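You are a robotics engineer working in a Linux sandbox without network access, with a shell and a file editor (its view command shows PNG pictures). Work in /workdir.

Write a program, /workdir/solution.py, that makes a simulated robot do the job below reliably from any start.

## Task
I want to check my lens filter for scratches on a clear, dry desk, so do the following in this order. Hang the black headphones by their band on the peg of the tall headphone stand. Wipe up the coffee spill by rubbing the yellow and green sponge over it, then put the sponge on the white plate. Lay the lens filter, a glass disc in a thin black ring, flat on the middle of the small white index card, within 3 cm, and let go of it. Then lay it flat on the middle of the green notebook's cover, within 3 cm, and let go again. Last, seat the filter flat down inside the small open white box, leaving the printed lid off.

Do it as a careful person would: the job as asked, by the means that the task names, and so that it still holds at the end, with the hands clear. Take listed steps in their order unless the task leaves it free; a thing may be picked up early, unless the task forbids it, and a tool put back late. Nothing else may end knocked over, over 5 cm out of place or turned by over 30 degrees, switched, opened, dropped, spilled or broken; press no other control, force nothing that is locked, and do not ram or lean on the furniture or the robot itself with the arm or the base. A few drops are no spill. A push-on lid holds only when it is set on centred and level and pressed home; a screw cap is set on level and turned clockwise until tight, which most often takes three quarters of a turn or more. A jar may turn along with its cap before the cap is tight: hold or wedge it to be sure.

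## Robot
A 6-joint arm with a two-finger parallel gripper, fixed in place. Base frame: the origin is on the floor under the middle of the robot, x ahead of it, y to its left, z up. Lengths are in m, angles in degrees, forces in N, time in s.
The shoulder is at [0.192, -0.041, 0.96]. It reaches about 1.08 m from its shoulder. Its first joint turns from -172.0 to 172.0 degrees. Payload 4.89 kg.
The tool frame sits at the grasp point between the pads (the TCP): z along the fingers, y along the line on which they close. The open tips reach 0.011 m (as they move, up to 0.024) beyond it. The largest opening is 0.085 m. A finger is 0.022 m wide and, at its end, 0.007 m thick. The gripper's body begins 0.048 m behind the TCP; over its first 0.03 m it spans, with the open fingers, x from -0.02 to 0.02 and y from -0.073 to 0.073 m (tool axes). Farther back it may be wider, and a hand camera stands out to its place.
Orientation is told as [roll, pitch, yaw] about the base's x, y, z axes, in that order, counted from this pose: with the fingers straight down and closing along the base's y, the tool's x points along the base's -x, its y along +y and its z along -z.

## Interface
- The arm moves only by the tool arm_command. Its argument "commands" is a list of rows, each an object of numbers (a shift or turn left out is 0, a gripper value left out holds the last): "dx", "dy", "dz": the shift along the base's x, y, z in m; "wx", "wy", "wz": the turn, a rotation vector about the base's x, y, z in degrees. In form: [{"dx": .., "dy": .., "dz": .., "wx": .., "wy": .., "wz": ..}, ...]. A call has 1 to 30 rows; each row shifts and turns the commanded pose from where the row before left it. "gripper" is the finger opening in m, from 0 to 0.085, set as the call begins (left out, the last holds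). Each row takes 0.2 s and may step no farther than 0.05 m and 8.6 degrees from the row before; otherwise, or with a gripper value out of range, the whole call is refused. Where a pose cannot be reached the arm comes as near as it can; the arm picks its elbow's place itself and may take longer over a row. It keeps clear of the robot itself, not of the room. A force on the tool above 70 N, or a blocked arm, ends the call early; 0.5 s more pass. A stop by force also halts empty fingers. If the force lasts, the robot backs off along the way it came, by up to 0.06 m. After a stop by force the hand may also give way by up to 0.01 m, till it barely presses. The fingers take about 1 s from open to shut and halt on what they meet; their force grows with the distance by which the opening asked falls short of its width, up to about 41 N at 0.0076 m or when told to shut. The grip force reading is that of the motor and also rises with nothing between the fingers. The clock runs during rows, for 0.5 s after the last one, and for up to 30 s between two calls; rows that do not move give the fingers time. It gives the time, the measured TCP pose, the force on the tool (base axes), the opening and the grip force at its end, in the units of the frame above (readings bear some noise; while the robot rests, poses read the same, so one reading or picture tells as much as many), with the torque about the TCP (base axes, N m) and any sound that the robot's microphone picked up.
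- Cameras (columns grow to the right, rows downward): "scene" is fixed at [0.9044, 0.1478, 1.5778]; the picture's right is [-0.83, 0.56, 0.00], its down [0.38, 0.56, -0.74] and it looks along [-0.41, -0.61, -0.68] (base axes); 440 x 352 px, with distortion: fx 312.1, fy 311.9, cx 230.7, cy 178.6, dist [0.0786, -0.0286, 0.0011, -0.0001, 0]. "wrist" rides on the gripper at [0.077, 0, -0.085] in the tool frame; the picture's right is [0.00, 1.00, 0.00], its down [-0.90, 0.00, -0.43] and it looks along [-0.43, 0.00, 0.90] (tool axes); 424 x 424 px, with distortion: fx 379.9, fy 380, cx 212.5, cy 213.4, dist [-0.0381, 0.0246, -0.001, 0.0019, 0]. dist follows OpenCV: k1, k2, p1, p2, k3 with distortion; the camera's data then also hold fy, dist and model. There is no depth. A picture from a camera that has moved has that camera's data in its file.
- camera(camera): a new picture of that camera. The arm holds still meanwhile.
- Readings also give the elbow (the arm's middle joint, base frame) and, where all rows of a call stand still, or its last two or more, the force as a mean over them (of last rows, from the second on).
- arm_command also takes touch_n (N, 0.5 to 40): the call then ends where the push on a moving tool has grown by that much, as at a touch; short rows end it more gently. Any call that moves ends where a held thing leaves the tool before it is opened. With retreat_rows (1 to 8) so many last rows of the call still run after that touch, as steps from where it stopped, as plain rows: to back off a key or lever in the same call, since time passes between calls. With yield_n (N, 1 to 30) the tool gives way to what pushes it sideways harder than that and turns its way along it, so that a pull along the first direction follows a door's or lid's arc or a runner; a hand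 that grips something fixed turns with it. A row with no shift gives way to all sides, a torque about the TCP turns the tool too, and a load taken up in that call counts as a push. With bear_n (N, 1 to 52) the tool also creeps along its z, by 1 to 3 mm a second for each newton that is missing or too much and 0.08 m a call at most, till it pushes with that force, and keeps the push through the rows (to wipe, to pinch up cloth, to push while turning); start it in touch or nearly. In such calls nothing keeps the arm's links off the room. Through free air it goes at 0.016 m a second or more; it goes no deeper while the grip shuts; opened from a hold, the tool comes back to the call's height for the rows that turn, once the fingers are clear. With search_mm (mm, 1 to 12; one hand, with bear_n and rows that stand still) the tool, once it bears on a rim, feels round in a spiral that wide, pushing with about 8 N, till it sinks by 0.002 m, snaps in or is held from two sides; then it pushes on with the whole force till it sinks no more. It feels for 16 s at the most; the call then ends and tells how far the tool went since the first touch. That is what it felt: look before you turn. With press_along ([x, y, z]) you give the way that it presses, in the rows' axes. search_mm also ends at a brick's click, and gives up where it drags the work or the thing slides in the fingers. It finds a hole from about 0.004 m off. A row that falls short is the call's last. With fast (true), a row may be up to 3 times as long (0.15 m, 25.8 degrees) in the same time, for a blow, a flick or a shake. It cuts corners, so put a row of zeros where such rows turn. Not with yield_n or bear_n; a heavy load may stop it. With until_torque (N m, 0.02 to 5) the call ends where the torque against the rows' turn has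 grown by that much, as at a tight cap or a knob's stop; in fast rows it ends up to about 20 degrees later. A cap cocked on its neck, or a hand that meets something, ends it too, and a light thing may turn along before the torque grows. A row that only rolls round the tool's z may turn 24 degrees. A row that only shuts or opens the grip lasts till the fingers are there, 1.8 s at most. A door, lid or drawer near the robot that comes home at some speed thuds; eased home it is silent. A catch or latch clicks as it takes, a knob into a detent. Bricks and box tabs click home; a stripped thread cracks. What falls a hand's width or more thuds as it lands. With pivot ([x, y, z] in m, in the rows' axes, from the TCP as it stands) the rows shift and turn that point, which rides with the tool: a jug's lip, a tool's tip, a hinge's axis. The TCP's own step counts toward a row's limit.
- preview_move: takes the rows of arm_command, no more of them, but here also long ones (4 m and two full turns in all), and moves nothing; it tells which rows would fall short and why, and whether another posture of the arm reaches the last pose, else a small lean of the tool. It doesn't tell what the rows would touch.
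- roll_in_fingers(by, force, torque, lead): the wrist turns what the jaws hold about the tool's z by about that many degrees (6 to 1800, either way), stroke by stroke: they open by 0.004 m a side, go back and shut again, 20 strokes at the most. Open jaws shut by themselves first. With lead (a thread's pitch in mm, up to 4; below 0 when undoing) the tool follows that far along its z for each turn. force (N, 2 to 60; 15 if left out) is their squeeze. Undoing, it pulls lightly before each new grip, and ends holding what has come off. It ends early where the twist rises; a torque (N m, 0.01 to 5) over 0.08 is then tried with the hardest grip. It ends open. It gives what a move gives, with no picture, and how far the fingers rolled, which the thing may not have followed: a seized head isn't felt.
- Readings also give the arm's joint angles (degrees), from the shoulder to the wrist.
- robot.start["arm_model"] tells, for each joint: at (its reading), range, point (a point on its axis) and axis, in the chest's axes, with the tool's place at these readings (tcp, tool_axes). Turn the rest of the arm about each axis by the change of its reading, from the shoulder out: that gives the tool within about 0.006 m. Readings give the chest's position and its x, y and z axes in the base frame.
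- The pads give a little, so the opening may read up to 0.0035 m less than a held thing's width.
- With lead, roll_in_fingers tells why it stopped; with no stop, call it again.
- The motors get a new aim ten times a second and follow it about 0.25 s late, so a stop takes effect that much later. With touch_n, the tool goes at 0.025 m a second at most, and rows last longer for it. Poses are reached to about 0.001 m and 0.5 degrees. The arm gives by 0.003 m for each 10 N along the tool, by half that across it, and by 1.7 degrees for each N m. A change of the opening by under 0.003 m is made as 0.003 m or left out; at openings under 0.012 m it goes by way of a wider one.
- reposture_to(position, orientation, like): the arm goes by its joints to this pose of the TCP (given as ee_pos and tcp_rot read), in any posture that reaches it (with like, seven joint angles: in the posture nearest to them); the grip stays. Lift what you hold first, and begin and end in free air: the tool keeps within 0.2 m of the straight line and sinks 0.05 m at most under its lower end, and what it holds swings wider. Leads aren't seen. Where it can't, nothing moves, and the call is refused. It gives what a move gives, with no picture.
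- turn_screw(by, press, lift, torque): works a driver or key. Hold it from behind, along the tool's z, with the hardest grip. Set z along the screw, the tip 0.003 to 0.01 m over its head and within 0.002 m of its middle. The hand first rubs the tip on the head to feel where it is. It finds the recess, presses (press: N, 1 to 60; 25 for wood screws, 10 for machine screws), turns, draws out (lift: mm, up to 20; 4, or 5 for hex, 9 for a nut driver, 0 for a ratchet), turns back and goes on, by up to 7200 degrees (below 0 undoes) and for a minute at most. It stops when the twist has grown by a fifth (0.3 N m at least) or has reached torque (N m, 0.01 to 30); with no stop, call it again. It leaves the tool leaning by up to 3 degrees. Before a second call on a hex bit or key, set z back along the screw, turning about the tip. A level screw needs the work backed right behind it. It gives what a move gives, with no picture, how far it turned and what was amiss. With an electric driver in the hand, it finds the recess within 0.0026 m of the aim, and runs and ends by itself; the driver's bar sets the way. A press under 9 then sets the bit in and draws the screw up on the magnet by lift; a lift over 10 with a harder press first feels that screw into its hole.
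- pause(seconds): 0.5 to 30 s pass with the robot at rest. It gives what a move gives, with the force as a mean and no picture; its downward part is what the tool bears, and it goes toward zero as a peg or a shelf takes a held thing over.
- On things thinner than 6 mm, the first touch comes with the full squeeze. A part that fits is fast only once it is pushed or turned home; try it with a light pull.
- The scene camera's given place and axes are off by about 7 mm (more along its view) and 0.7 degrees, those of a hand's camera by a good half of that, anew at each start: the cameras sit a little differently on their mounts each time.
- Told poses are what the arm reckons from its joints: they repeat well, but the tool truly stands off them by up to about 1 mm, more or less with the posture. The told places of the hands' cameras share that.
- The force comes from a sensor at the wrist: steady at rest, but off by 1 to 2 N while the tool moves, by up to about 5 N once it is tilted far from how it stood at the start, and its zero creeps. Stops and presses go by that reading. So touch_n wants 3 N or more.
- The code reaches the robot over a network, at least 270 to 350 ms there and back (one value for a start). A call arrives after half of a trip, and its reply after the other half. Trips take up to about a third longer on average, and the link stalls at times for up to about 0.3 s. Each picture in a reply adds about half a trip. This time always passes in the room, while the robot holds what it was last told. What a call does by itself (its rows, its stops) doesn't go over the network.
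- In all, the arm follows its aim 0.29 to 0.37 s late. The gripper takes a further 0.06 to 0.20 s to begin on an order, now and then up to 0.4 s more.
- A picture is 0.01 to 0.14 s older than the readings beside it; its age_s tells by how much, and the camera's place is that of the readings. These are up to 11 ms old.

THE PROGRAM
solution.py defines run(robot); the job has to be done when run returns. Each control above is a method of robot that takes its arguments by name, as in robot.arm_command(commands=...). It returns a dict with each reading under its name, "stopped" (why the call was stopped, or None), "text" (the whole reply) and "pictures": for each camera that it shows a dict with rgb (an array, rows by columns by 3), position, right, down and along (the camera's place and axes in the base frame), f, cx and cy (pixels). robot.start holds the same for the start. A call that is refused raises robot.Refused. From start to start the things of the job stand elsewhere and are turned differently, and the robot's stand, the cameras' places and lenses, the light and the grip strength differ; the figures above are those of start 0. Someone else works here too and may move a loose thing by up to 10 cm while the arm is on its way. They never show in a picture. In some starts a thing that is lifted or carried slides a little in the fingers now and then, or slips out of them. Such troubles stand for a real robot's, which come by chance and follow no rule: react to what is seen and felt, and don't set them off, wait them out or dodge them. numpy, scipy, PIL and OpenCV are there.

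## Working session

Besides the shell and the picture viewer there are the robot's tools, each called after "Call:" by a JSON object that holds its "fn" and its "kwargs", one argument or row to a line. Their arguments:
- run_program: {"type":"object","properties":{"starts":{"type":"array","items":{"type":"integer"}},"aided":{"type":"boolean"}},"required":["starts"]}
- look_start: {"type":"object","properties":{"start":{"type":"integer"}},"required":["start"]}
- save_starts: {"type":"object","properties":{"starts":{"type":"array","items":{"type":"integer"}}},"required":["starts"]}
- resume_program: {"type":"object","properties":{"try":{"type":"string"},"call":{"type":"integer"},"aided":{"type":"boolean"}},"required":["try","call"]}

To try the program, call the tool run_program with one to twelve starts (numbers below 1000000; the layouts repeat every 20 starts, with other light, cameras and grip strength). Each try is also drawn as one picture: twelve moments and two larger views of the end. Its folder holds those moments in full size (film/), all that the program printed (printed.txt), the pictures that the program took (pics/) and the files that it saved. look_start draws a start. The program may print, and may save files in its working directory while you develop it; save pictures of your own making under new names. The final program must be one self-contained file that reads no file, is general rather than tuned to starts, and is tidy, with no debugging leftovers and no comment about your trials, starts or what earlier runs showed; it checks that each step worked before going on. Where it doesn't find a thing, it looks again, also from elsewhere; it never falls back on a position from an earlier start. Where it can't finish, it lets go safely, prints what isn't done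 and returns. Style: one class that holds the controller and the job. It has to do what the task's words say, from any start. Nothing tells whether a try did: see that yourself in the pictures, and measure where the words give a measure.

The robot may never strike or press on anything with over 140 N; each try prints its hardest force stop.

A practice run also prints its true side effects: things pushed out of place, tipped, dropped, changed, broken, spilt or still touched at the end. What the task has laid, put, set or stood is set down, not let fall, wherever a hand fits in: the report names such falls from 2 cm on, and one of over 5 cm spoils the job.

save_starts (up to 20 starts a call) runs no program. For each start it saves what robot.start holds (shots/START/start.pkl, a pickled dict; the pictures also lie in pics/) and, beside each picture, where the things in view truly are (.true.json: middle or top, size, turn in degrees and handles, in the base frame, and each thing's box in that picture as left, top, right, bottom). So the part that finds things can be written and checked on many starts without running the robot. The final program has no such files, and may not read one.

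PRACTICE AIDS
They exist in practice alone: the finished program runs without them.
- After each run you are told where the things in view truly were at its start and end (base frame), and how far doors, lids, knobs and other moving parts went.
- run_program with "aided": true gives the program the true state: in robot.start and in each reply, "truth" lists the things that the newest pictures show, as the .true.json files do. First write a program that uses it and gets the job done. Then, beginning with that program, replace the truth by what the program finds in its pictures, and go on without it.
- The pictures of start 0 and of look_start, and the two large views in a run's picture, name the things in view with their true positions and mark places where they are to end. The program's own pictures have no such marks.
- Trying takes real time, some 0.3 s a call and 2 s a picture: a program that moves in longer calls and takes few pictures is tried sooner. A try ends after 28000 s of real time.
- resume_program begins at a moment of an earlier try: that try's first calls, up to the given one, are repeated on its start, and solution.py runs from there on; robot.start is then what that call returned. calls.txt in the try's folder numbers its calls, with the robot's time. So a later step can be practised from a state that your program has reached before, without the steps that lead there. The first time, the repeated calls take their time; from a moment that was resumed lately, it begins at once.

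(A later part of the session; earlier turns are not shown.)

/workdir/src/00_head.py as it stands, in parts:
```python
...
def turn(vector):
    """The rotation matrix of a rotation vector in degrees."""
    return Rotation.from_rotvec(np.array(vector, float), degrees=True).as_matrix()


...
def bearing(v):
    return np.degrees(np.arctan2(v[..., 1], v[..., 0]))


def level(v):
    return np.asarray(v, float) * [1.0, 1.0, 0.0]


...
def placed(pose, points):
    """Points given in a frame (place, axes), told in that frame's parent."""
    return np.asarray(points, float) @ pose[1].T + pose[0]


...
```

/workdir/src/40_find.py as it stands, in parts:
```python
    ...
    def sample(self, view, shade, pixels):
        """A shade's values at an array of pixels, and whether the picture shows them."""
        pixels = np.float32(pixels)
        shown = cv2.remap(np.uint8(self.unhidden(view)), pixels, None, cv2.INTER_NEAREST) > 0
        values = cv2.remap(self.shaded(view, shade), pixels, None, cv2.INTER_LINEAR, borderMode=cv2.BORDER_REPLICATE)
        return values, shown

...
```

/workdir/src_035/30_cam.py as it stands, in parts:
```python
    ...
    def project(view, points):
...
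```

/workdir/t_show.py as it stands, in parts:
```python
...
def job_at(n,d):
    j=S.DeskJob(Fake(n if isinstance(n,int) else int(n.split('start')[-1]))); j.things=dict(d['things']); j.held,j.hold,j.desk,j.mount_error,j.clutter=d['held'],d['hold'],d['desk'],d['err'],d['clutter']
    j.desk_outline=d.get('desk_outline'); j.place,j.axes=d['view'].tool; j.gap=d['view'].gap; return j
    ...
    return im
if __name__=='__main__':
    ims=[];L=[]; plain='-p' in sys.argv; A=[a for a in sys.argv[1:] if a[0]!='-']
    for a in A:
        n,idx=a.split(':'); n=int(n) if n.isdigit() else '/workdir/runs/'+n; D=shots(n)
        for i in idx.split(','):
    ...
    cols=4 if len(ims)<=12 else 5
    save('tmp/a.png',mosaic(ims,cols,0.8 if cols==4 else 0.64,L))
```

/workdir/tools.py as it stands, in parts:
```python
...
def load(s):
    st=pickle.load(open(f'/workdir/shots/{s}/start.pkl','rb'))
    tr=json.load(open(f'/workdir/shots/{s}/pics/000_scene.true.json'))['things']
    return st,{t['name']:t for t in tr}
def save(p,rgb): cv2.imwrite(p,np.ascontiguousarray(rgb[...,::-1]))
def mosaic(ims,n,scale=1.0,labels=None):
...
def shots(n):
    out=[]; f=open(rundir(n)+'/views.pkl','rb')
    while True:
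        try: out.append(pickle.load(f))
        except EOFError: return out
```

```bash
cd /workdir && cat src/35_calib.py | head -150; cat t_lead.py; grep -n "lead_height" runs/037_*/log.txt | grep -v PIC | grep "  lead_height"
```

```text
    def unhidden(self, view):
        """Where a wrist picture shows neither the fingers nor what they hold."""
        if "unhidden" not in view.maps:
            tip = self.tip_length(view.gap)
            parts = [np.stack(grid([-0.012, 0.012], side * (view.gap / 2 + np.array([-0.001, out])), along), axis=-1)
                     for side in (-1, 1) for out, along in ((0.009, [-0.03, tip + 0.001]), (0.03, [-0.06, -0.016]))]
            hidden = self.silhouette(view, [placed(view.tool, part) for part in parts + view.load])
            margin = 9 if self.mount_error.any() else 27
            view.maps["unhidden"] = cv2.dilate(hidden, np.ones((margin, margin), np.uint8)) == 0
        return view.maps["unhidden"]

    @staticmethod
    def in_front(view, parts):
        return [part for part in parts if ((part - view.place) @ view.axes[2]).min() > 0.015]

    def silhouette(self, view, parts):
        mask = np.zeros(view.rgb.shape[:2], np.uint8)
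        for part in parts:
            cv2.fillConvexPoly(mask, cv2.convexHull(np.int32(np.round(self.project(view, part)))), 1)
        return mask

    @staticmethod
    def crossing(place_a, rays_a, place_b, rays_b):
        """Where pairs of rays pass each other, and the angle by which they miss."""
        base, normal = place_b - place_a, np.cross(rays_a, rays_b)
        square = np.maximum(dot(normal, normal), 1e-9)
        depth_a = dot(np.cross(base, rays_b), normal) / square
        depth_b = dot(np.cross(base, rays_a), normal) / square
        points = (place_a + rays_a * depth_a[..., None] + place_b + rays_b * depth_b[..., None]) / 2
        miss = dot(base, normal) / np.sqrt(square) / np.maximum(np.hypot(depth_a, depth_b), 0.1)
        return points, np.where(np.minimum(depth_a, depth_b) > 0.12, miss, 1.0)

    def shared_features(self, views):
        """The features that two views share: each one's first view and ray (in camera axes), and its second."""
        sift, found, pairs = cv2.SIFT_create(2500, contrastThreshold=0.012), [], []
        for index, view in enumerate(views):
            grey = cv2.cvtColor(view.rgb, cv2.COLOR_RGB2GRAY)
            points, looks = sift.detectAndCompute(grey, np.uint8(self.unhidden(view)))
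            if len(points) > 10:
                found.append(Record(index=index, place=view.place, axes=view.axes,
                                    rays=self.rays(view, np.array([point.pt for point in points]) - 0.25),
                                    looks=np.sqrt(looks / looks.sum(axis=1, keepdims=True))))
        for a, b in itertools.combinations(found, 2):
            if np.linalg.norm(a.place - b.place) < 0.08:
                continue
            across = unit(np.cross(b.place - a.place, a.rays))
            likeness = np.where(np.abs(across @ b.rays.T) < 0.035, a.looks @ b.looks.T, 0)
            best, mine = likeness.argmax(axis=1), np.arange(len(a.rays))
            second, first = np.sqrt(np.maximum(1 - np.partition(likeness, -2, axis=1)[:, -2:], 0)).T
            good = (first < 0.78 * second) & (first < 0.36) & (likeness.argmax(axis=0)[best] == mine)
            good &= np.abs(self.crossing(a.place, a.rays, b.place, b.rays[best])[1]) < 0.03
            if good.sum() >= 6:
                pairs.append((np.full(good.sum(), a.index), a.rays[good] @ a.axes.T,
                              np.full(good.sum(), b.index), b.rays[best[good]] @ b.axes.T))
        if not pairs:
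            raise RuntimeError("the pictures of the desk have nothing in common")
        return [np.concatenate(column) for column in zip(*pairs)]

    def calibrate(self, views):
        """Finds the wrist camera's true mount, the desk's height and the places of features.

        Last, each view may shift and turn a little by itself, as the arm's told poses are not exact.
        """
        matches = self.shared_features(views)
        told_places, told_axes = zip_poses([(view.told_place, view.told_axes) for view in views])
        some, on_desk = slice(None, None, len(matches[0]) // 3000 + 1), np.zeros(len(matches[0]), bool)

        def cloud(errors, chosen):
            errors = np.broadcast_to(errors, (len(views), 6))
            places = told_places + (errors[:, None, :3] @ told_axes)[:, 0]
            axes = Rotation.from_rotvec(np.array(errors[:, 3:])).as_matrix() @ told_axes
            a, rays_a, b, rays_b = [column[chosen] for column in matches]
            return self.crossing(places[a], (rays_a[:, None] @ axes[a])[:, 0],
                                 places[b], (rays_b[:, None] @ axes[b])[:, 0])

        def misfits(errors, desk):
            points, miss = cloud(errors, some)
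            return np.r_[miss / 0.001, (points[on_desk[some], 2] - desk) / 0.002]

        x = np.r_[self.mount_error, self.desk]
        for softness in (4.0, 1.0, 1.0):
            x = least_squares(lambda x: np.r_[misfits(x[:6], x[6]), x[:6] / np.repeat([0.004, 0.008], 3)], x,
                              loss="cauchy", f_scale=softness, x_scale=0.005).x
            points, miss = cloud(x[:6], slice(None))
            heights = np.sort(points[(np.abs(miss) < 0.003) & (np.abs(points[:, 2] - self.desk) < 0.25), 2])
            if len(heights) < 20:
                raise RuntimeError("no desk top was seen")
            x[6] = heights[np.argmax(np.searchsorted(heights, heights + 0.006) - np.arange(len(heights)))] + 0.003
            on_desk = (np.abs(points[:, 2] - x[6]) < 0.005) & (np.abs(miss) < 0.003)
        self.mount_error, self.desk = x[:6], float(np.median(points[on_desk, 2]))

        def errors_of(own):
            return self.mount_error + own.reshape(-1, 6) * np.repeat([0.0004, 0.001], 3)

        on_desk = np.abs(points[:, 2] - self.desk) < 0.02
        errors = errors_of(least_squares(lambda own: np.r_[misfits(errors_of(own), self.desk), own],
                                         np.zeros(6 * len(views)), loss="soft_l1", max_nfev=8).x)
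        for view, error in zip(views, errors):
            self.correct(view, error).maps.clear()
        points, miss = cloud(errors, slice(None))
        self.features = points[np.abs(miss) < 0.002]

    def map_clutter(self):
        """Keeps as obstacles the features over the desk that belong to no known thing.

        Tall clutter is taken to go on upward, since pictures seldom show all of it.
        """
        points = thinned(self.features, 0.004)
        points = points[distances(points, self.obstacle_points(clutter=False), 0.03) > 0.02]
        low = points[(points[:, 2] > self.desk + 0.012) & (points[:, 2] < self.desk + 0.13)]
        low = low[cKDTree(low).query_ball_point(low, 0.03, return_length=True) >= 4]
        low = low[inside_by(self.skin_of("headphones"), low) < 0]
        tall = level(points[points[:, 2] >= self.desk + 0.13])
        tall = thinned(tall[cKDTree(tall).query_ball_point(tall, 0.02, return_length=True) >= 5], 0.012)
        self.clutter = np.vstack([low] + [tall + UP * (self.desk + h) for h in np.arange(0.135, 0.55, 0.02)])
        flat = thinned(self.features[np.abs(self.features[:, 2] - self.desk) < 0.004], 0.004)
        flat = np.vstack([flat[cKDTree(flat).query_ball_point(flat, 0.03, return_length=True) >= 4],
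                          self.obstacle_points(clutter=False)])
        self.desk_outline = flat[ConvexHull(flat[:, :2]).vertices]
from cache import *
from t_show import job_at
import glob
for dr in sorted(glob.glob('runs/01[3-9]_start*')):
    for d in shots(dr):
        if 'free_place_on' not in d['who']: continue
        j=job_at(dr,d)
        for name in('card','notebook'):
            m=j.middle_of(name)
            if not j.views_showing([d['view']],m): continue
            lead=j.lead_near([d['view']],m)
            if len(lead) and np.linalg.norm(S.level(lead-m),axis=1).min()<.036:
                M=[(mv.cost,a,mv) for a in(0,-.025,.025) for mv in j.lead_moves(name,lead,a)]; M.sort(key=lambda x:x[0])
                if not M: print(dr,name,'none'); continue
                c,a,mv=M[0]; tip=lambda p:p[0]+.0245*p[1][:,2]
                print(dr[5:],name,len(M),'cost %.2f aside %.3f'%(c,a),'move %.3f'%np.linalg.norm(S.level(tip(mv.end)-tip(mv.pinch))),'outward' if np.linalg.norm(S.level(tip(mv.end)-j.shoulder))>np.linalg.norm(S.level(m-j.shoulder)) else 'inward','lean %.0f'%np.degrees(np.arccos(-mv.end[1][2,2])),'top/out %.3f'%(S.unit(S.level(m-j.shoulder))@mv.end[1][:,2]))
        if '101' in dr: break
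runs/037_start417/log.txt:146:  lead_height 0.052 [np.float64(0.0565), np.float64(-0.6787), np.float64(0.7599)] [np.float64(0.3182), np.float64(-0.6996), np.float64(0.7619)]
runs/037_start417/log.txt:188:  lead_height 0.0 [np.float64(0.3183), np.float64(-0.6988), np.float64(0.7618)] [np.float64(0.3513), np.float64(-0.4969), np.float64(0.7729)]
runs/037_start417/log.txt:228:  lead_height 0.0 [np.float64(0.3513), np.float64(-0.4962), np.float64(0.7728)] [np.float64(0.1702), np.float64(-0.5937), np.float64(0.7634)]
runs/037_start423/log.txt:139:  lead_height 0.094 [np.float64(0.084), np.float64(-0.6843), np.float64(0.7611)] [np.float64(0.3132), np.float64(-0.7007), np.float64(0.7631)]
runs/037_start423/log.txt:181:  lead_height 0.098 [np.float64(0.3139), np.float64(-0.701), np.float64(0.7626)] [np.float64(0.3816), np.float64(-0.5156), np.float64(0.7741)]
runs/037_start423/log.txt:213:  lead_height 0.0 [np.float64(0.3622), np.float64(-0.5662), np.float64(0.7736)] [np.float64(0.3809), np.float64(-0.5163), np.float64(0.7741)]
runs/037_start423/log.txt:253:  lead_height 0.0 [np.float64(0.3799), np.float64(-0.5165), np.float64(0.7736)] [np.float64(0.224), np.float64(-0.6359), np.float64(0.7646)]
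runs/037_start425/log.txt:147:  lead_height 0.0 [np.float64(0.218), np.float64(-0.6554), np.float64(0.7589)] [np.float64(0.4768), np.float64(-0.6459), np.float64(0.7609)]
runs/037_start425/log.txt:187:  lead_height 0.084 [np.float64(0.4767), np.float64(-0.6447), np.float64(0.7621)] [np.float64(0.5517), np.float64(-0.5141), np.float64(0.7719)]
runs/037_start425/log.txt:229:  lead_height 0.0 [np.float64(0.5505), np.float64(-0.5143), np.float64(0.7731)] [np.float64(0.3354), np.float64(-0.5137), np.float64(0.7624)]
runs/037_start431/log.txt:127:  lead_height 0.0 [np.float64(0.0394), np.float64(-0.616), np.float64(0.7595)] [np.float64(0.3489), np.float64(-0.5946), np.float64(0.7615)]
runs/037_start431/log.txt:167:  lead_height 0.134 [np.float64(0.3493), np.float64(-0.5942), np.float64(0.7622)] [np.float64(0.456), np.float64(-0.3966), np.float64(0.7725)]
runs/037_start431/log.txt:209:  lead_height 0.0 [np.float64(0.4555), np.float64(-0.3962), np.float64(0.7732)] [np.float64(0.2328), np.float64(-0.5498), np.float64(0.763)]
runs/037_start437/log.txt:147:  lead_height 0.0 [np.float64(0.057), np.float64(-0.6793), np.float64(0.7609)] [np.float64(0.3185), np.float64(-0.7007), np.float64(0.7629)]
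runs/037_start437/log.txt:187:  lead_height 0.082 [np.float64(0.3192), np.float64(-0.7004), np.float64(0.762)] [np.float64(0.3518), np.float64(-0.4977), np.float64(0.7739)]
runs/037_start437/log.txt:229:  lead_height 0.0 [np.float64(0.3517), np.float64(-0.4962), np.float64(0.773)] [np.float64(0.1705), np.float64(-0.5941), np.float64(0.7644)]
runs/037_start443/log.txt:146:  lead_height 0.0 [np.float64(0.0845), np.float64(-0.6844), np.float64(0.7608)] [np.float64(0.3189), np.float64(-0.7005), np.float64(0.7628)]
runs/037_start443/log.txt:186:  lead_height 0.142 [np.float64(0.319), np.float64(-0.7001), np.float64(0.7636)] [np.float64(0.3821), np.float64(-0.5158), np.float64(0.7738)]
runs/037_start443/log.txt:228:  lead_height 0.0 [np.float64(0.3826), np.float64(-0.5137), np.float64(0.7746)] [np.float64(0.2249), np.float64(-0.6357), np.float64(0.7643)]
runs/037_start451/log.txt:129:  lead_height 0.0 [np.float64(0.0397), np.float64(-0.6148), np.float64(0.7609)] [np.float64(0.3495), np.float64(-0.5917), np.float64(0.7629)]
runs/037_start451/log.txt:169:  lead_height 0.128 [np.float64(0.3496), np.float64(-0.5916), np.float64(0.7626)] [np.float64(0.4555), np.float64(-0.3964), np.float64(0.7739)]
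runs/037_start451/log.txt:211:  lead_height 0.13 [np.float64(0.4553), np.float64(-0.3952), np.float64(0.7736)] [np.float64(0.2325), np.float64(-0.5491), np.float64(0.7644)]
runs/037_start471/log.txt:125:  lead_height 0.148 [np.float64(0.0403), np.float64(-0.616), np.float64(0.7601)] [np.float64(0.3546), np.float64(-0.5944), np.float64(0.7621)]
runs/037_start471/log.txt:167:  lead_height 0.11 [np.float64(0.3546), np.float64(-0.5951), np.float64(0.7628)] [np.float64(0.4568), np.float64(-0.3965), np.float64(0.7731)]
runs/037_start471/log.txt:209:  lead_height 0.0 [np.float64(0.4555), np.float64(-0.3961), np.float64(0.7738)] [np.float64(0.2336), np.float64(-0.5497), np.float64(0.7636)]
```

```bash
cd /workdir && grep -n "def " src/*.py | sed 's/:    def /: /' | awk -F'(' '{printf "%s; ", $1}' | sed 's/src\///g'; grep -n "ridge" -B12 -A12 src/35_calib.py src/40_find.py | head -90
```

```text
00_head.py:29:def unit; 00_head.py:34:def dot; 00_head.py:38:def turn; 00_head.py:43:def turn_of; 00_head.py:47:def heading; 00_head.py:52:def bearing; 00_head.py:56:def level; 00_head.py:60:def axes_from; 00_head.py:67:def placed; 00_head.py:72:def within; 00_head.py:76:def compose; 00_head.py:81:def zip_poses; 00_head.py:85:def picked; 00_head.py:89:def inverse; 00_head.py:93:def grid; 00_head.py:98:def cheapest; 00_head.py:103:def thinned; 00_head.py:108:def grown; 00_head.py:113:def distances; 00_head.py:119:def inside_by; 00_head.py:125:def disc; 00_head.py:129:def largest_patch; 00_head.py:134:def raised; 00_head.py:138:def backed; 10_shapes.py:1:def slab; 10_shapes.py:5:def round_part; 10_shapes.py:11:def band_point; 10_shapes.py:13: point; 10_shapes.py:20:def cup_pose; 10_shapes.py:25:def headphone_parts; 10_shapes.py:69:def skin; 10_shapes.py:79:def best_of; 10_shapes.py:83:def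 changed; 10_shapes.py:87:def shape_of; 10_shapes.py:97:def lying_headphones; 20_arm.py:4: __init__; 20_arm.py:16: read; 20_arm.py:25: pose; 20_arm.py:28: arm_plane; 20_arm.py:36: posture; 20_arm.py:59: roll_to; 20_arm.py:63: axes_with_roll; 20_arm.py:70: tip_length; 20_arm.py:75: hand_balls; 20_arm.py:82: arm_balls; 20_arm.py:90: load_balls; 20_arm.py:98: skin_of; 20_arm.py:101: obstacle_points; 20_arm.py:105: clearance; 20_arm.py:129: between; 20_arm.py:144: through; 20_arm.py:148: command; 20_arm.py:157: follow; 20_arm.py:164: shift; 20_arm.py:167: grip; 20_arm.py:170: leave_mast; 20_arm.py:177: leeway; 20_arm.py:183: route; 20_arm.py:202: travel; 30_cam.py:3: view_of; 30_cam.py:15: correct; 30_cam.py:21: photograph; 30_cam.py:25: mask_load; 30_cam.py:33: project; 30_cam.py:47: rays; 30_cam.py:51: on_plane; 30_cam.py:55: camera_poses; 30_cam.py:68: look_from; 30_cam.py:84: look_at; 30_cam.py:94: look_out; 30_cam.py:100: survey; 35_calib.py:2: unhidden; 35_calib.py:14: in_front; 35_calib.py:17: silhouette; 35_calib.py:24: crossing; 35_calib.py:34: shared_features; 35_calib.py:60: calibrate; 35_calib.py:69:        def cloud; 35_calib.py:77:        def misfits; 35_calib.py:93:        def errors_of; 35_calib.py:104: map_clutter; 40_find.py:4: shaded; 40_find.py:14: sample; 40_find.py:22: lattice; 40_find.py:28: desk_map; 40_find.py:39: without; 40_find.py:48: apart; 40_find.py:52: bare_desk_map; 40_find.py:55: likely_poses; 40_find.py:83: outline; 40_find.py:103: edge_offsets; 40_find.py:117: fit; 40_find.py:125:        def moved; 40_find.py:156: views_showing; 40_find.py:159: surface_under; 40_find.py:165: at_rest; 40_find.py:171: is_propped; 40_find.py:175: shape_at; 40_find.py:182: adopt; 40_find.py:185: fit_stand; 40_find.py:193: fits_near; 40_find.py:212: search; 40_find.py:229: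 notice; 40_find.py:244: still_there; 40_find.py:253: search_desk; 40_find.py:258:        def seek; 40_find.py:272: find; 40_find.py:288: take_stock; 50_hand.py:5: leaning; 50_hand.py:10: room_for_grasps; 50_hand.py:15: line_up; 50_hand.py:31: close_on; 50_hand.py:41: take; 50_hand.py:53: load_is_lost; 50_hand.py:61: lower; 50_hand.py:66: press_through; 50_hand.py:72: let_go; 50_hand.py:78: put_back; 50_hand.py:86: set_down; 50_hand.py:91: lay_down; 50_hand.py:99: check_hold; 60_head.py:4: hang_poses; 60_head.py:13: best_hangs; 60_head.py:26: band_grasps; 60_head.py:41: room_to_take; 60_head.py:47: band_costs; 60_head.py:56: way_to_peg; 60_head.py:73: plan_band_grasps; 60_head.py:82: plan_moving; 60_head.py:111: move_headphones; 60_head.py:123: face_peg; 60_head.py:136: put_on_peg; 60_head.py:152: hang_on_peg; 60_head.py:162: hang_headphones; 70_wipe.py:4: find_spill; 70_wipe.py:17: coffee_left; 70_wipe.py:34: pose_on_plate; 70_wipe.py:45: plan_sponge_grasps; 70_wipe.py:55: take_sponge; 70_wipe.py:66: room_for_sponge; 70_wipe.py:76:        def left_out; 70_wipe.py:96: plan_loops; 70_wipe.py:112: plan_strokes; 70_wipe.py:127: rub; 70_wipe.py:136: wipe_spill; 70_wipe.py:155: lay_sponge; 70_wipe.py:169: put_sponge_on_plate; 80_filter.py:4: middle_of; 80_filter.py:7: lead_near; 80_filter.py:16: lead_height; 80_filter.py:32: lead_moves; 80_filter.py:57: move_lead; 80_filter.py:70: free_place_on; 80_filter.py:85: finger_costs; 80_filter.py:102: plan_filter_grasps; 80_filter.py:113: reach_filter; 80_filter.py:124: off_middle; 80_filter.py:130: lies_askew_in_box; 80_filter.py:136: nudge_filter; 80_filter.py:154: find_filter; 80_filter.py:162: take_filter; 80_filter.py:177: pose_for_filter; 80_filter.py:184: carry_filter; 80_filter.py:192: lay_filter; 80_filter.py:209: centre_hold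; 80_filter.py:216: filter_lies_on; 80_filter.py:223: move_filter; 90_job.py:4: look_around; 90_job.py:13: clear_off; 90_job.py:23: work; 90_job.py:41:def run; src/40_find.py-1-
src/40_find.py-2-    # ------------------------------------------------------------------ finding things
src/40_find.py-3-
src/40_find.py-4-    def shaded(self, view, shade):
src/40_find.py:5:        """A picture in one of the shades, or as "ridge": how much darker a pixel is than both its sides."""
src/40_find.py:6:        if shade == "ridge" and shade not in view.maps:
src/40_find.py-7-            view.maps[shade] = np.maximum(*[cv2.morphologyEx(gain * self.shaded(view, dark), cv2.MORPH_TOPHAT, disc(15))
src/40_find.py-8-                                            for dark, gain in (("dark", 1.0), ("not green", 0.7))])
src/40_find.py-9-        elif shade not in view.maps:
src/40_find.py-10-            logs = np.log(cv2.GaussianBlur(np.float32(view.rgb), (0, 0), 0.7) + 12)
src/40_find.py-11-            view.maps[shade] = logs @ np.float32(SHADES[shade])
src/40_find.py-12-        return view.maps[shade]
src/40_find.py-13-
src/40_find.py-14-    def sample(self, view, shade, pixels):
src/40_find.py-15-        """A shade's values at an array of pixels, and whether the picture shows them."""
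src/40_find.py-16-        pixels = np.float32(pixels)
src/40_find.py-17-        shown = cv2.remap(np.uint8(self.unhidden(view)), pixels, None, cv2.INTER_NEAREST) > 0
src/40_find.py-18-        values = cv2.remap(self.shaded(view, shade), pixels, None, cv2.INTER_LINEAR, borderMode=cv2.BORDER_REPLICATE)
```

```bash
cd /workdir && cat > t_lh.py <<'EOF'
import sys,re,glob,pickle
from tools import *; import solution as S
from t_show import job_at
from scipy import ndimage
def cases(pat='runs/037_*'):
    out=[]
    for dr in sorted(glob.glob(pat)):
        D=shots('/workdir/'+dr); idx=[]
        for l in open(dr+'/log.txt'):
            if l.startswith('PIC') and 'lead_height' in l: idx.append(int(l.split()[1]))
            if l.startswith('  lead_height'):
                n=[float(x) for x in re.findall(r'-?\d+\.\d+',l.replace('float64',''))]
                out.append((dr,[D[i] for i in idx],n[0],np.array(n[1:4]),np.array(n[4:7]))); idx=[]
    return out
def volume(j,views,start,end,cell=.002):
    ahead=S.level(end-start)
    steps=np.mgrid[0:np.linalg.norm(ahead)+cell:cell,-0.055:0.055:cell,0.03:0.15:cell]
    way=S.placed((S.level(start)+S.UP*j.desk,S.turn(S.UP*S.bearing(ahead))),np.moveaxis(steps,0,-1))
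    R=[]
    for v in views:
        r,s=j.sample(v,'ridge',j.project(v,way.reshape(len(way),-1,3))); R.append(np.where(s,r,0).reshape(way.shape[:3]))
    return steps,way,np.array(R)
if __name__=='__main__':
    C=cases(); pickle.dump(C,open('tmp/lh.pkl','wb'))
    sel=[int(a) for a in sys.argv[1:]]; ims=[];L=[]
    for k,(dr,ds,h,a,b) in enumerate(C):
        print(k,dr[-3:],h,len(ds),[np.round(d['view'].place-(a+b)/2,2).tolist() for d in ds])
        if k not in sel: continue
        j=job_at('/workdir/'+dr,ds[0]); V=[d['view'] for d in ds]
        steps,way,R=volume(j,V,a,b); m=(R>.3).all(0)
        lab,n=ndimage.label(m,np.ones((3,3,3)))
        for v in V:
            im=v.rgb.copy()
            for i,box in enumerate(ndimage.find_objects(lab)):
                p=steps[(slice(None),*box)].reshape(3,-1)
                if np.linalg.norm(np.ptp(p,axis=1))>.03:
                    P=way[lab==i+1]
                    for x,z in zip(j.project(v,P),P[:,2]-j.desk):
                        if 0<=x[0]<424 and 0<=x[1]<424: im[int(x[1]),int(x[0])]=(255,0,0) if z>.075 else (0,255,255)
            ims.append(cv2.resize(im,None,fx=1.2,fy=1.2));L.append(f'{k} {dr[-3:]} {h}')
    if ims: save('tmp/a.png',mosaic(ims,3,1.0,L))
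EOF
python t_lh.py 3 11 20
```

```text
0 417 0.052 3 [[-0.0, -0.0, 0.46], [0.0, 0.21, 0.39], [0.19, 0.11, 0.39]]
1 417 0.0 3 [[0.0, 0.0, 0.45], [-0.19, -0.11, 0.38], [-0.0, 0.22, 0.38]]
2 417 0.0 3 [[0.0, -0.0, 0.45], [-0.19, -0.11, 0.38], [-0.11, 0.19, 0.38]]
3 423 0.094 3 [[-0.0, 0.0, 0.44], [-0.0, 0.21, 0.38], [0.12, 0.07, 0.41]]
4 423 0.098 3 [[-0.0, -0.0, 0.44], [-0.18, -0.1, 0.37], [0.0, 0.21, 0.37]]
5 423 0.0 3 [[0.0, -0.0, 0.43], [0.18, 0.1, 0.36], [0.0, 0.21, 0.36]]
6 423 0.0 3 [[0.0, -0.0, 0.44], [0.18, 0.1, 0.37], [-0.0, 0.21, 0.37]]
7 425 0.0 3 [[-0.0, -0.0, 0.46], [-0.19, -0.11, 0.39], [-0.19, 0.11, 0.38]]
8 425 0.084 3 [[0.01, 0.0, 0.45], [0.11, 0.19, 0.38], [-0.1, 0.19, 0.38]]
9 425 0.0 3 [[0.0, -0.0, 0.45], [0.19, 0.11, 0.38], [0.0, 0.22, 0.38]]
10 431 0.0 3 [[0.0, -0.0, 0.44], [0.0, 0.21, 0.38], [0.18, 0.1, 0.38]]
11 431 0.134 3 [[0.0, 0.0, 0.44], [0.1, 0.18, 0.37], [-0.1, 0.18, 0.37]]
12 431 0.0 3 [[-0.0, 0.0, 0.44], [0.18, 0.11, 0.37], [0.0, 0.21, 0.37]]
13 437 0.0 3 [[0.0, 0.0, 0.45], [0.01, 0.21, 0.38], [0.19, 0.11, 0.38]]
14 437 0.082 3 [[0.0, 0.0, 0.44], [-0.18, -0.11, 0.38], [0.01, 0.21, 0.37]]
15 437 0.0 3 [[-0.0, 0.0, 0.44], [-0.18, -0.1, 0.37], [-0.11, 0.19, 0.37]]
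16 443 0.0 3 [[0.0, -0.0, 0.45], [0.0, 0.21, 0.38], [0.19, 0.1, 0.38]]
17 443 0.142 3 [[0.0, -0.0, 0.44], [-0.18, -0.11, 0.37], [-0.12, 0.07, 0.41]]
18 443 0.0 3 [[0.0, 0.0, 0.44], [-0.18, -0.11, 0.37], [-0.18, 0.11, 0.37]]
19 451 0.0 3 [[-0.0, -0.0, 0.45], [-0.0, 0.21, 0.38], [0.18, 0.1, 0.38]]
20 451 0.128 3 [[-0.0, -0.0, 0.44], [-0.18, -0.1, 0.37], [-0.11, 0.18, 0.37]]
21 451 0.13 3 [[0.0, -0.0, 0.44], [0.18, 0.11, 0.37], [0.0, 0.21, 0.37]]
22 471 0.148 3 [[0.0, 0.0, 0.45], [-0.12, -0.07, 0.42], [0.0, 0.21, 0.38]]
23 471 0.11 3 [[-0.0, -0.0, 0.44], [0.1, 0.18, 0.37], [-0.11, 0.18, 0.37]]
24 471 0.0 3 [[-0.0, 0.0, 0.44], [0.18, 0.11, 0.37], [-0.0, 0.21, 0.37]]
```

View /workdir/tmp/a.png

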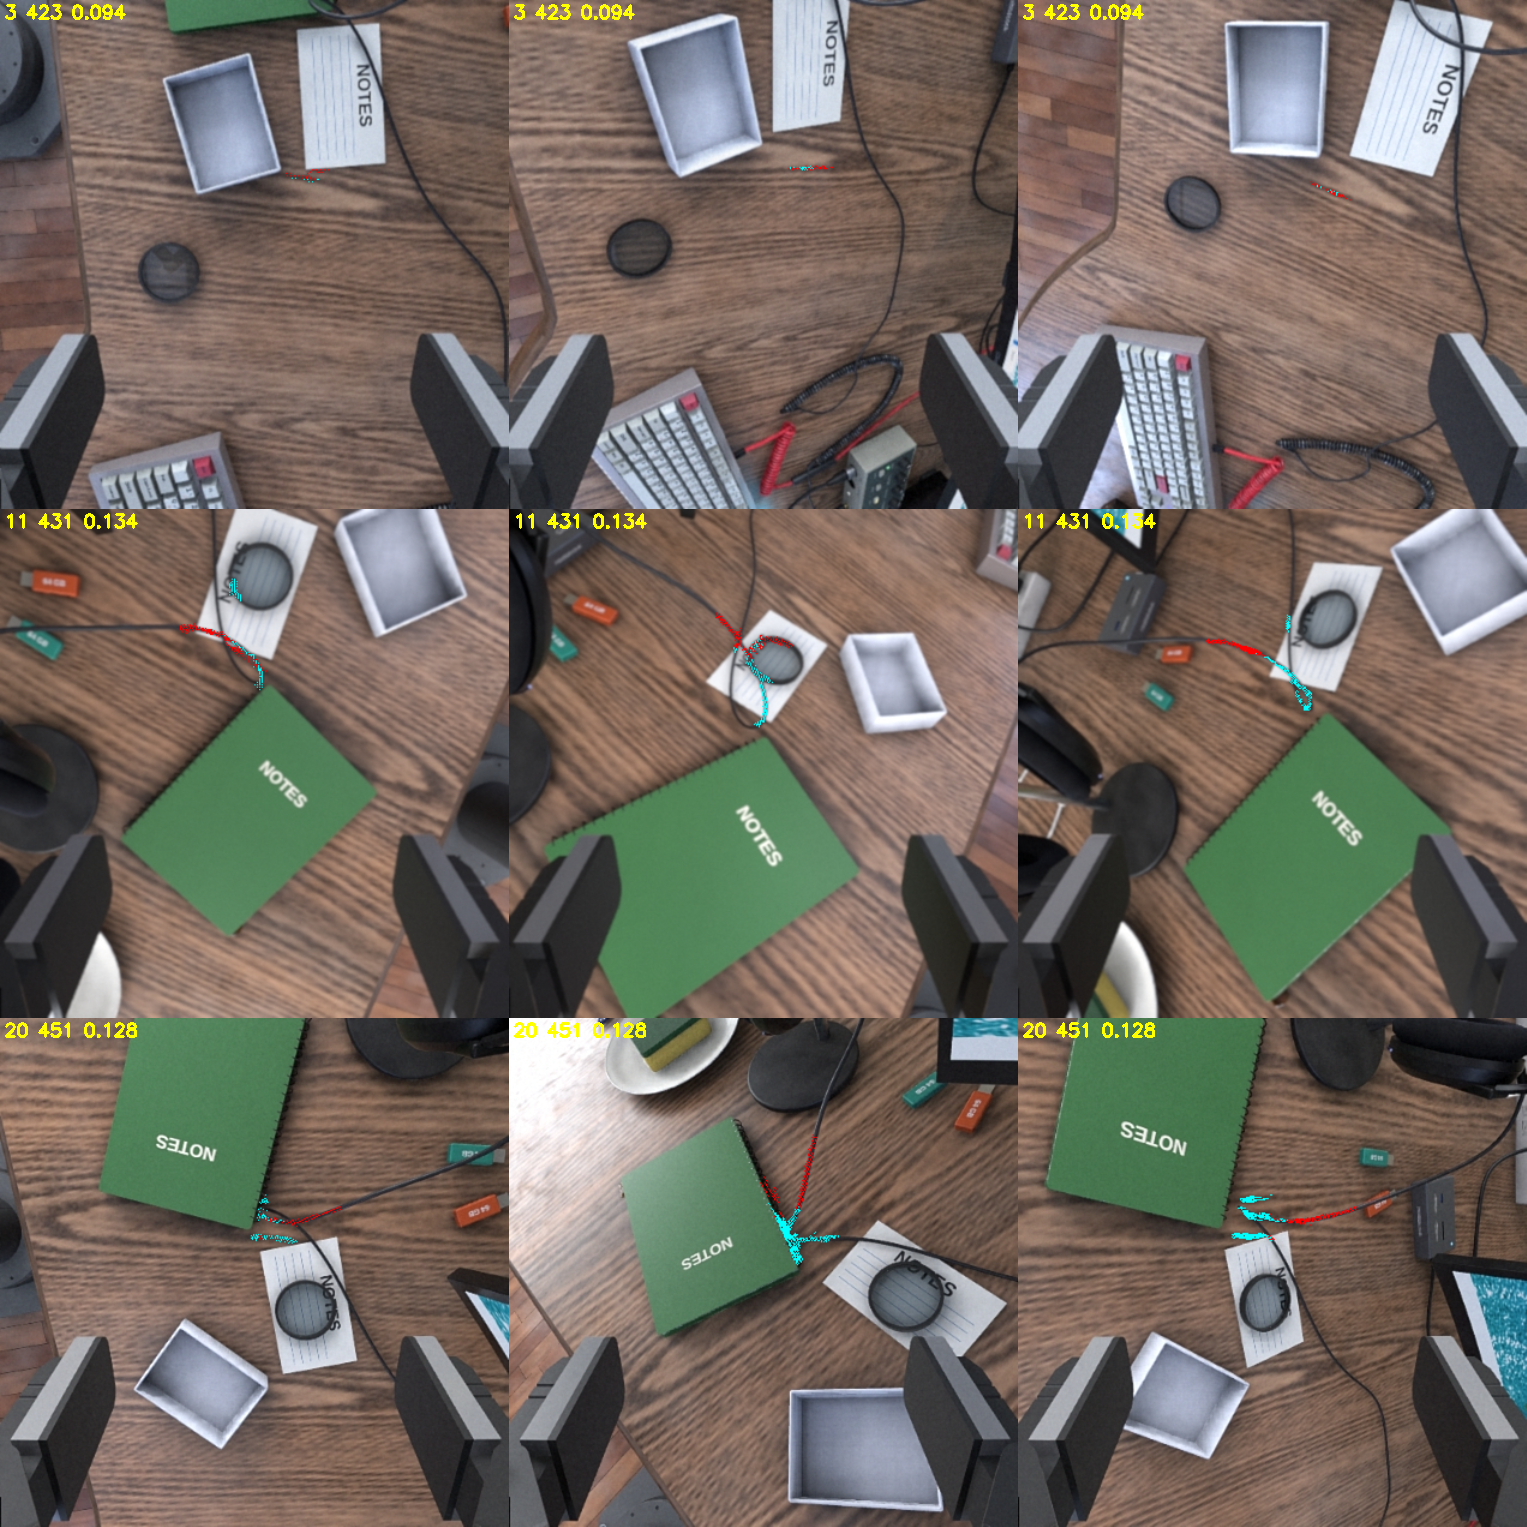

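```bash
cd /workdir && cat > t_lh2.py <<'EOF'
from t_lh import *
C=pickle.load(open('tmp/lh.pkl','rb'))
for k,(dr,ds,h,a,b) in enumerate(C):
    j=job_at('/workdir/'+dr,ds[0]); V=[d['view'] for d in ds]
    steps,way,R=volume(j,V,a,b); row=[]
    for th in(.3,.35,.4,.45,.5,.6):
        m=(R>th).all(0); lab,n=ndimage.label(m,np.ones((3,3,3)))
        P=[(steps[(slice(None),*box)].reshape(3,-1),(lab[box]==i+1).sum()) for i,box in enumerate(ndimage.find_objects(lab))]
        P=[(p[2].max(),n) for p,n in P if np.linalg.norm(np.ptp(p,axis=1))>.03]
        row.append('%.3f/%4d'%max(P) if P else '    -     ')
    print('%2d'%k,dr[-3:],' | '.join(row))
EOF
python t_lh2.py
```

```text
 0 417 0.052/  41 |     -      |     -      |     -      |     -      |     -     
 1 417     -      |     -      |     -      |     -      |     -      |     -     
 2 417     -      |     -      |     -      |     -      |     -      |     -     
 3 423 0.094/  80 |     -      |     -      |     -      |     -      |     -     
 4 423 0.098/ 131 | 0.062/ 117 | 0.062/  89 | 0.056/  62 |     -      |     -     
 5 423     -      |     -      |     -      |     -      |     -      |     -     
 6 423     -      |     -      |     -      |     -      |     -      |     -     
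 7 425     -      |     -      |     -      |     -      |     -      |     -     
 8 425 0.084/ 129 | 0.084/  93 |     -      |     -      |     -      |     -     
 9 425     -      |     -      |     -      |     -      |     -      |     -     
10 431     -      |     -      |     -      |     -      |     -      |     -     
11 431 0.134/ 555 | 0.134/  65 | 0.110/  88 |     -      |     -      |     -     
12 431     -      |     -      |     -      |     -      |     -      |     -     
13 437     -      |     -      |     -      |     -      |     -      |     -     
14 437 0.082/  43 |     -      |     -      |     -      |     -      |     -     
15 437     -      |     -      |     -      |     -      |     -      |     -     
16 443     -      |     -      |     -      |     -      |     -      |     -     
17 443 0.142/  35 | 0.126/  84 | 0.122/  60 | 0.122/  40 |     -      |     -     
18 443     -      |     -      |     -      |     -      |     -      |     -     
19 451     -      |     -      |     -      |     -      |     -      |     -     
20 451 0.126/  41 | 0.118/ 205 | 0.118/ 150 | 0.116/  74 | 0.116/  59 | 0.106/  27
21 451 0.130/  29 |     -      |     -      |     -      |     -      |     -     
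22 471 0.148/  42 |     -      |     -      |     -      |     -      |     -     
23 471 0.110/ 541 | 0.110/ 253 | 0.108/ 169 | 0.104/  71 |     -      |     -     
24 471     -      |     -      |     -      |     -      |     -      |     -     
```

```bash
cd /workdir && python t_lh.py 4 8 17 >/dev/null
```

```text
(no output)
```

View /workdir/tmp/a.png

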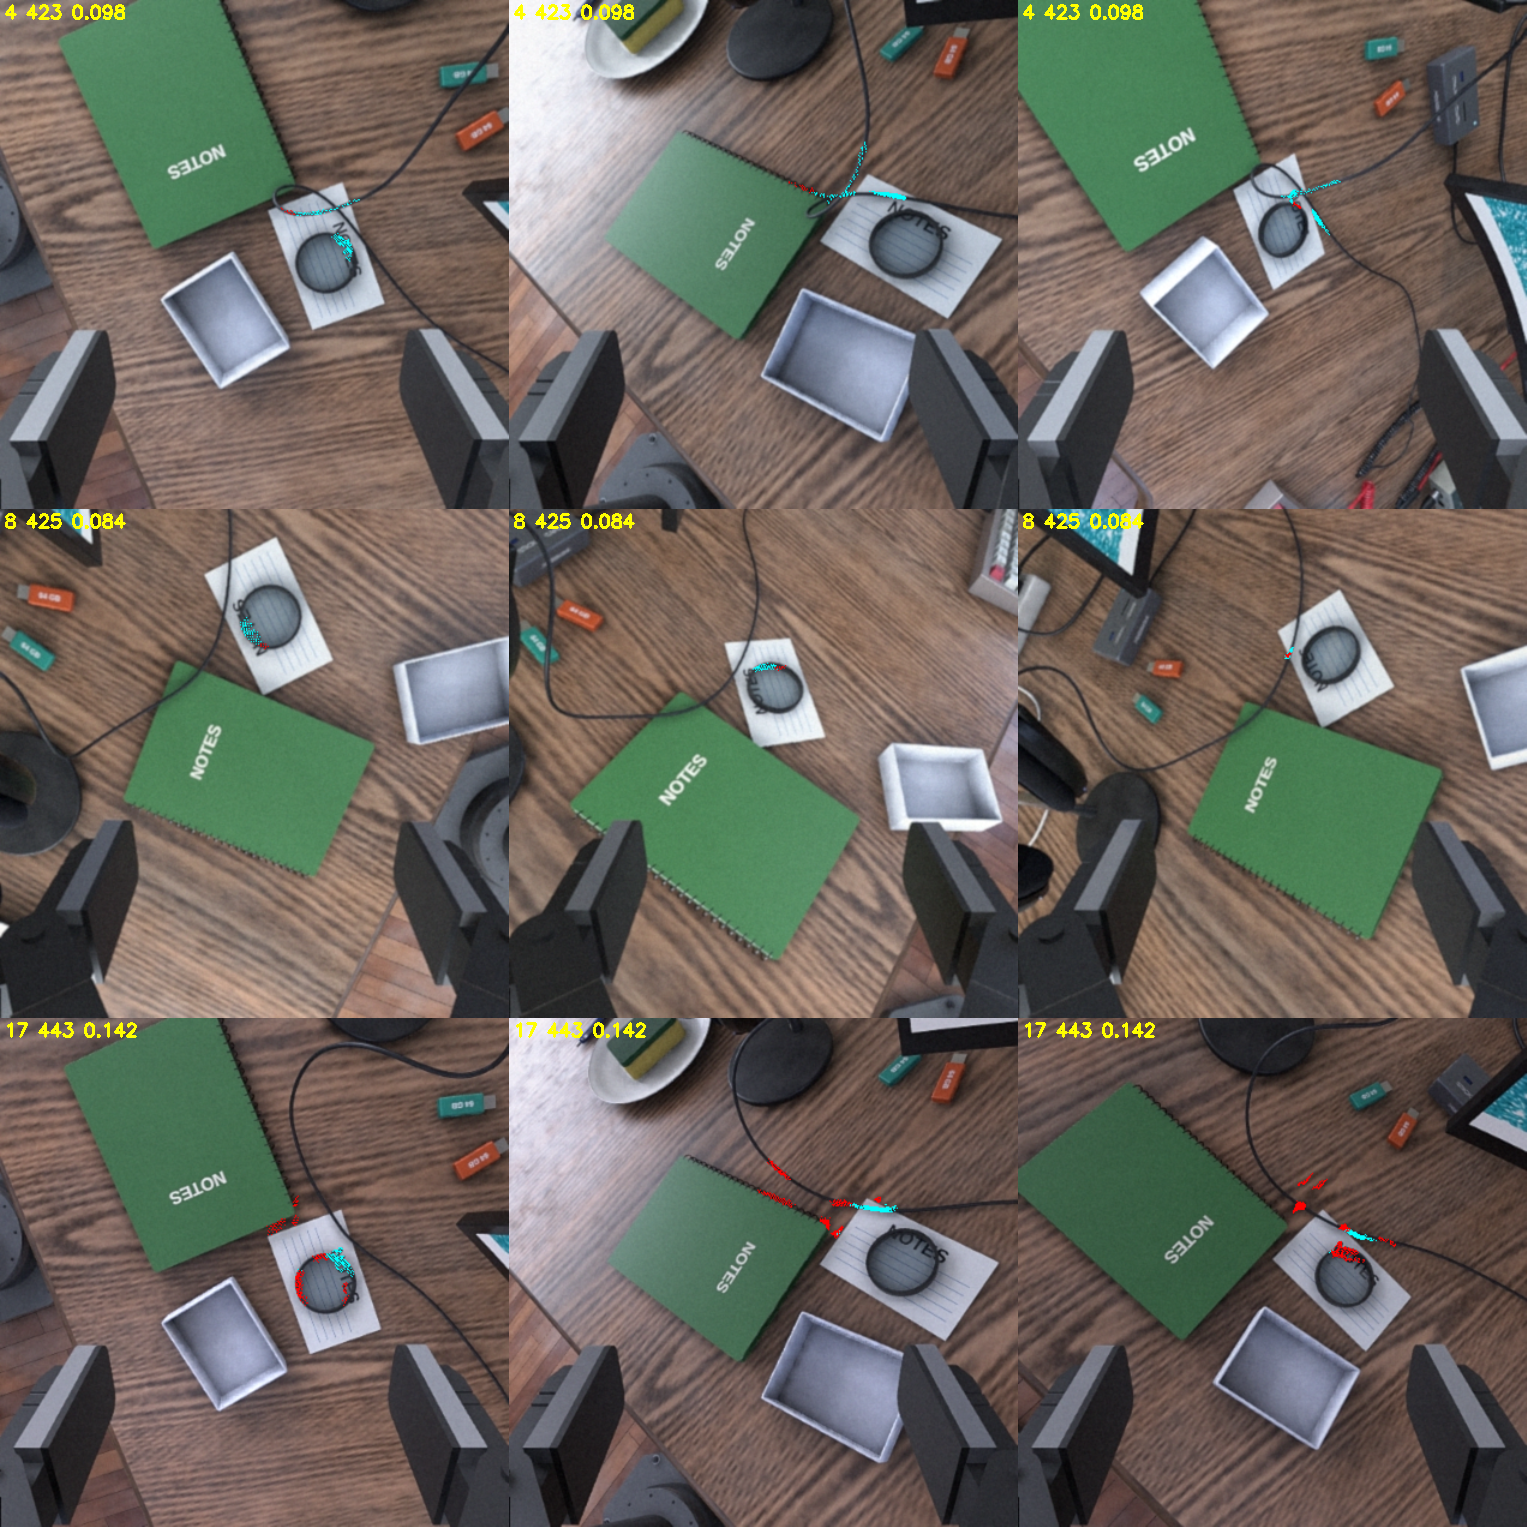

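```bash
cd /workdir && cat > t_lh3.py <<'EOF'
from t_lh import *
C=pickle.load(open('tmp/lh.pkl','rb'))
for k,(dr,ds,h,a,b) in enumerate(C):
    j=job_at('/workdir/'+dr,ds[0]); V=[d['view'] for d in ds]
    steps,way,R=volume(j,V,a,b)
    m=(R>.3).all(0); lab,n=ndimage.label(m,np.ones((3,3,3)))
    for i in np.flatnonzero(np.bincount(lab.ravel())>15)[1:]:
        sel=lab==i; P=way[sel]; ext=np.linalg.norm(np.ptp(P,axis=0))
        if ext<.025: continue
        px=[np.linalg.norm(np.ptp(j.project(v,P),axis=0)) for v in V]
        print('%2d'%k,dr[-3:],'z %.3f-%.3f'%(P[:,2].min()-j.desk,P[:,2].max()-j.desk),'n %4d'%sel.sum(),'ext %.3f'%ext,'px',np.int32(px),'ridge',np.round(R[:,sel].mean(1),2))
EOF
python t_lh3.py
```

```text
 0 417 z 0.030-0.052 n   41 ext 0.035 px [24 10 21] ridge [0.56 0.6  0.35]
 1 417 z 0.030-0.058 n   43 ext 0.029 px [ 7 19 14] ridge [0.5  0.43 0.55]
 2 417 z 0.120-0.140 n   32 ext 0.029 px [23 26  8] ridge [0.43 0.58 0.47]
 3 423 z 0.030-0.052 n   45 ext 0.026 px [15 13 14] ridge [0.46 0.41 0.37]
 3 423 z 0.066-0.094 n   80 ext 0.043 px [36 36 35] ridge [0.39 0.39 0.4 ]
 4 423 z 0.032-0.066 n  160 ext 0.045 px [28 30 25] ridge [0.53 0.68 0.58]
 4 423 z 0.030-0.056 n   53 ext 0.029 px [ 9 21 14] ridge [0.43 0.41 0.58]
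 4 423 z 0.036-0.098 n  131 ext 0.091 px [66 82 54] ridge [0.56 0.49 0.49]
 4 423 z 0.030-0.044 n   89 ext 0.025 px [21 22 23] ridge [0.5  0.55 0.6 ]
 4 423 z 0.038-0.062 n   47 ext 0.027 px [13 12 21] ridge [0.45 0.36 0.57]
 4 423 z 0.076-0.100 n   55 ext 0.028 px [13 24  9] ridge [0.62 0.5  0.59]
 4 423 z 0.124-0.148 n   47 ext 0.027 px [14 22 17] ridge [0.61 0.48 0.62]
 8 425 z 0.038-0.084 n  129 ext 0.059 px [34 27 11] ridge [0.52 0.63 0.45]
11 431 z 0.032-0.054 n   77 ext 0.032 px [20 16 14] ridge [0.47 0.49 0.42]
11 431 z 0.030-0.134 n  555 ext 0.131 px [ 89 113 105] ridge [0.49 0.51 0.45]
11 431 z 0.086-0.102 n   60 ext 0.029 px [26 23 15] ridge [0.47 0.53 0.39]
12 431 z 0.030-0.054 n   50 ext 0.028 px [15 11 17] ridge [0.44 0.41 0.45]
14 437 z 0.064-0.084 n   39 ext 0.027 px [19 13 19] ridge [0.53 0.4  0.77]
14 437 z 0.052-0.082 n   43 ext 0.037 px [22 14 26] ridge [0.5  0.36 0.67]
15 437 z 0.126-0.144 n   47 ext 0.029 px [25 28 11] ridge [0.52 0.65 0.56]
16 443 z 0.048-0.072 n   42 ext 0.029 px [16 12 15] ridge [0.35 0.46 0.4 ]
17 443 z 0.034-0.096 n  293 ext 0.078 px [41 57 33] ridge [0.54 0.61 0.53]
17 443 z 0.090-0.118 n   33 ext 0.032 px [19  6 16] ridge [0.54 0.39 0.56]
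17 443 z 0.072-0.124 n  177 ext 0.058 px [31 25 33] ridge [0.53 0.42 0.69]
17 443 z 0.110-0.142 n   35 ext 0.033 px [ 8 19 14] ridge [0.59 0.6  0.41]
17 443 z 0.076-0.132 n  117 ext 0.060 px [19 33 13] ridge [0.72 0.51 0.52]
17 443 z 0.082-0.124 n   38 ext 0.043 px [ 9 22 15] ridge [0.5  0.64 0.34]
18 443 z 0.108-0.130 n   20 ext 0.025 px [11 12  9] ridge [0.66 0.47 0.35]
20 451 z 0.092-0.114 n   23 ext 0.026 px [19  7 21] ridge [0.47 0.44 0.49]
20 451 z 0.030-0.086 n  282 ext 0.071 px [39 55 35] ridge [0.44 0.63 0.51]
20 451 z 0.030-0.118 n  341 ext 0.108 px [70 93 99] ridge [0.51 0.62 0.53]
20 451 z 0.096-0.126 n   41 ext 0.031 px [ 8 25 22] ridge [0.52 0.63 0.62]
20 451 z 0.030-0.074 n   93 ext 0.045 px [ 9 30 27] ridge [0.58 0.74 0.38]
21 451 z 0.096-0.130 n   29 ext 0.035 px [18 13 24] ridge [0.62 0.47 0.35]
21 451 z 0.048-0.072 n   19 ext 0.025 px [11  5 14] ridge [0.49 0.59 0.4 ]
21 451 z 0.030-0.078 n  100 ext 0.051 px [21 16 27] ridge [0.67 0.44 0.52]
22 471 z 0.108-0.148 n   42 ext 0.047 px [16 26 23] ridge [0.33 0.58 0.51]
23 471 z 0.030-0.052 n  124 ext 0.038 px [25 16 16] ridge [0.5 0.5 0.5]
23 471 z 0.030-0.110 n  541 ext 0.112 px [ 87 103 106] ridge [0.55 0.52 0.48]
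23 471 z 0.114-0.130 n   53 ext 0.027 px [24 22 17] ridge [0.41 0.63 0.42]
23 471 z 0.082-0.100 n   76 ext 0.030 px [26 24 17] ridge [0.47 0.52 0.41]
23 471 z 0.030-0.058 n   35 ext 0.028 px [ 4 15 14] ridge [0.44 0.43 0.47]
24 471 z 0.100-0.124 n   19 ext 0.025 px [12 10 17] ridge [0.65 0.46 0.37]
```

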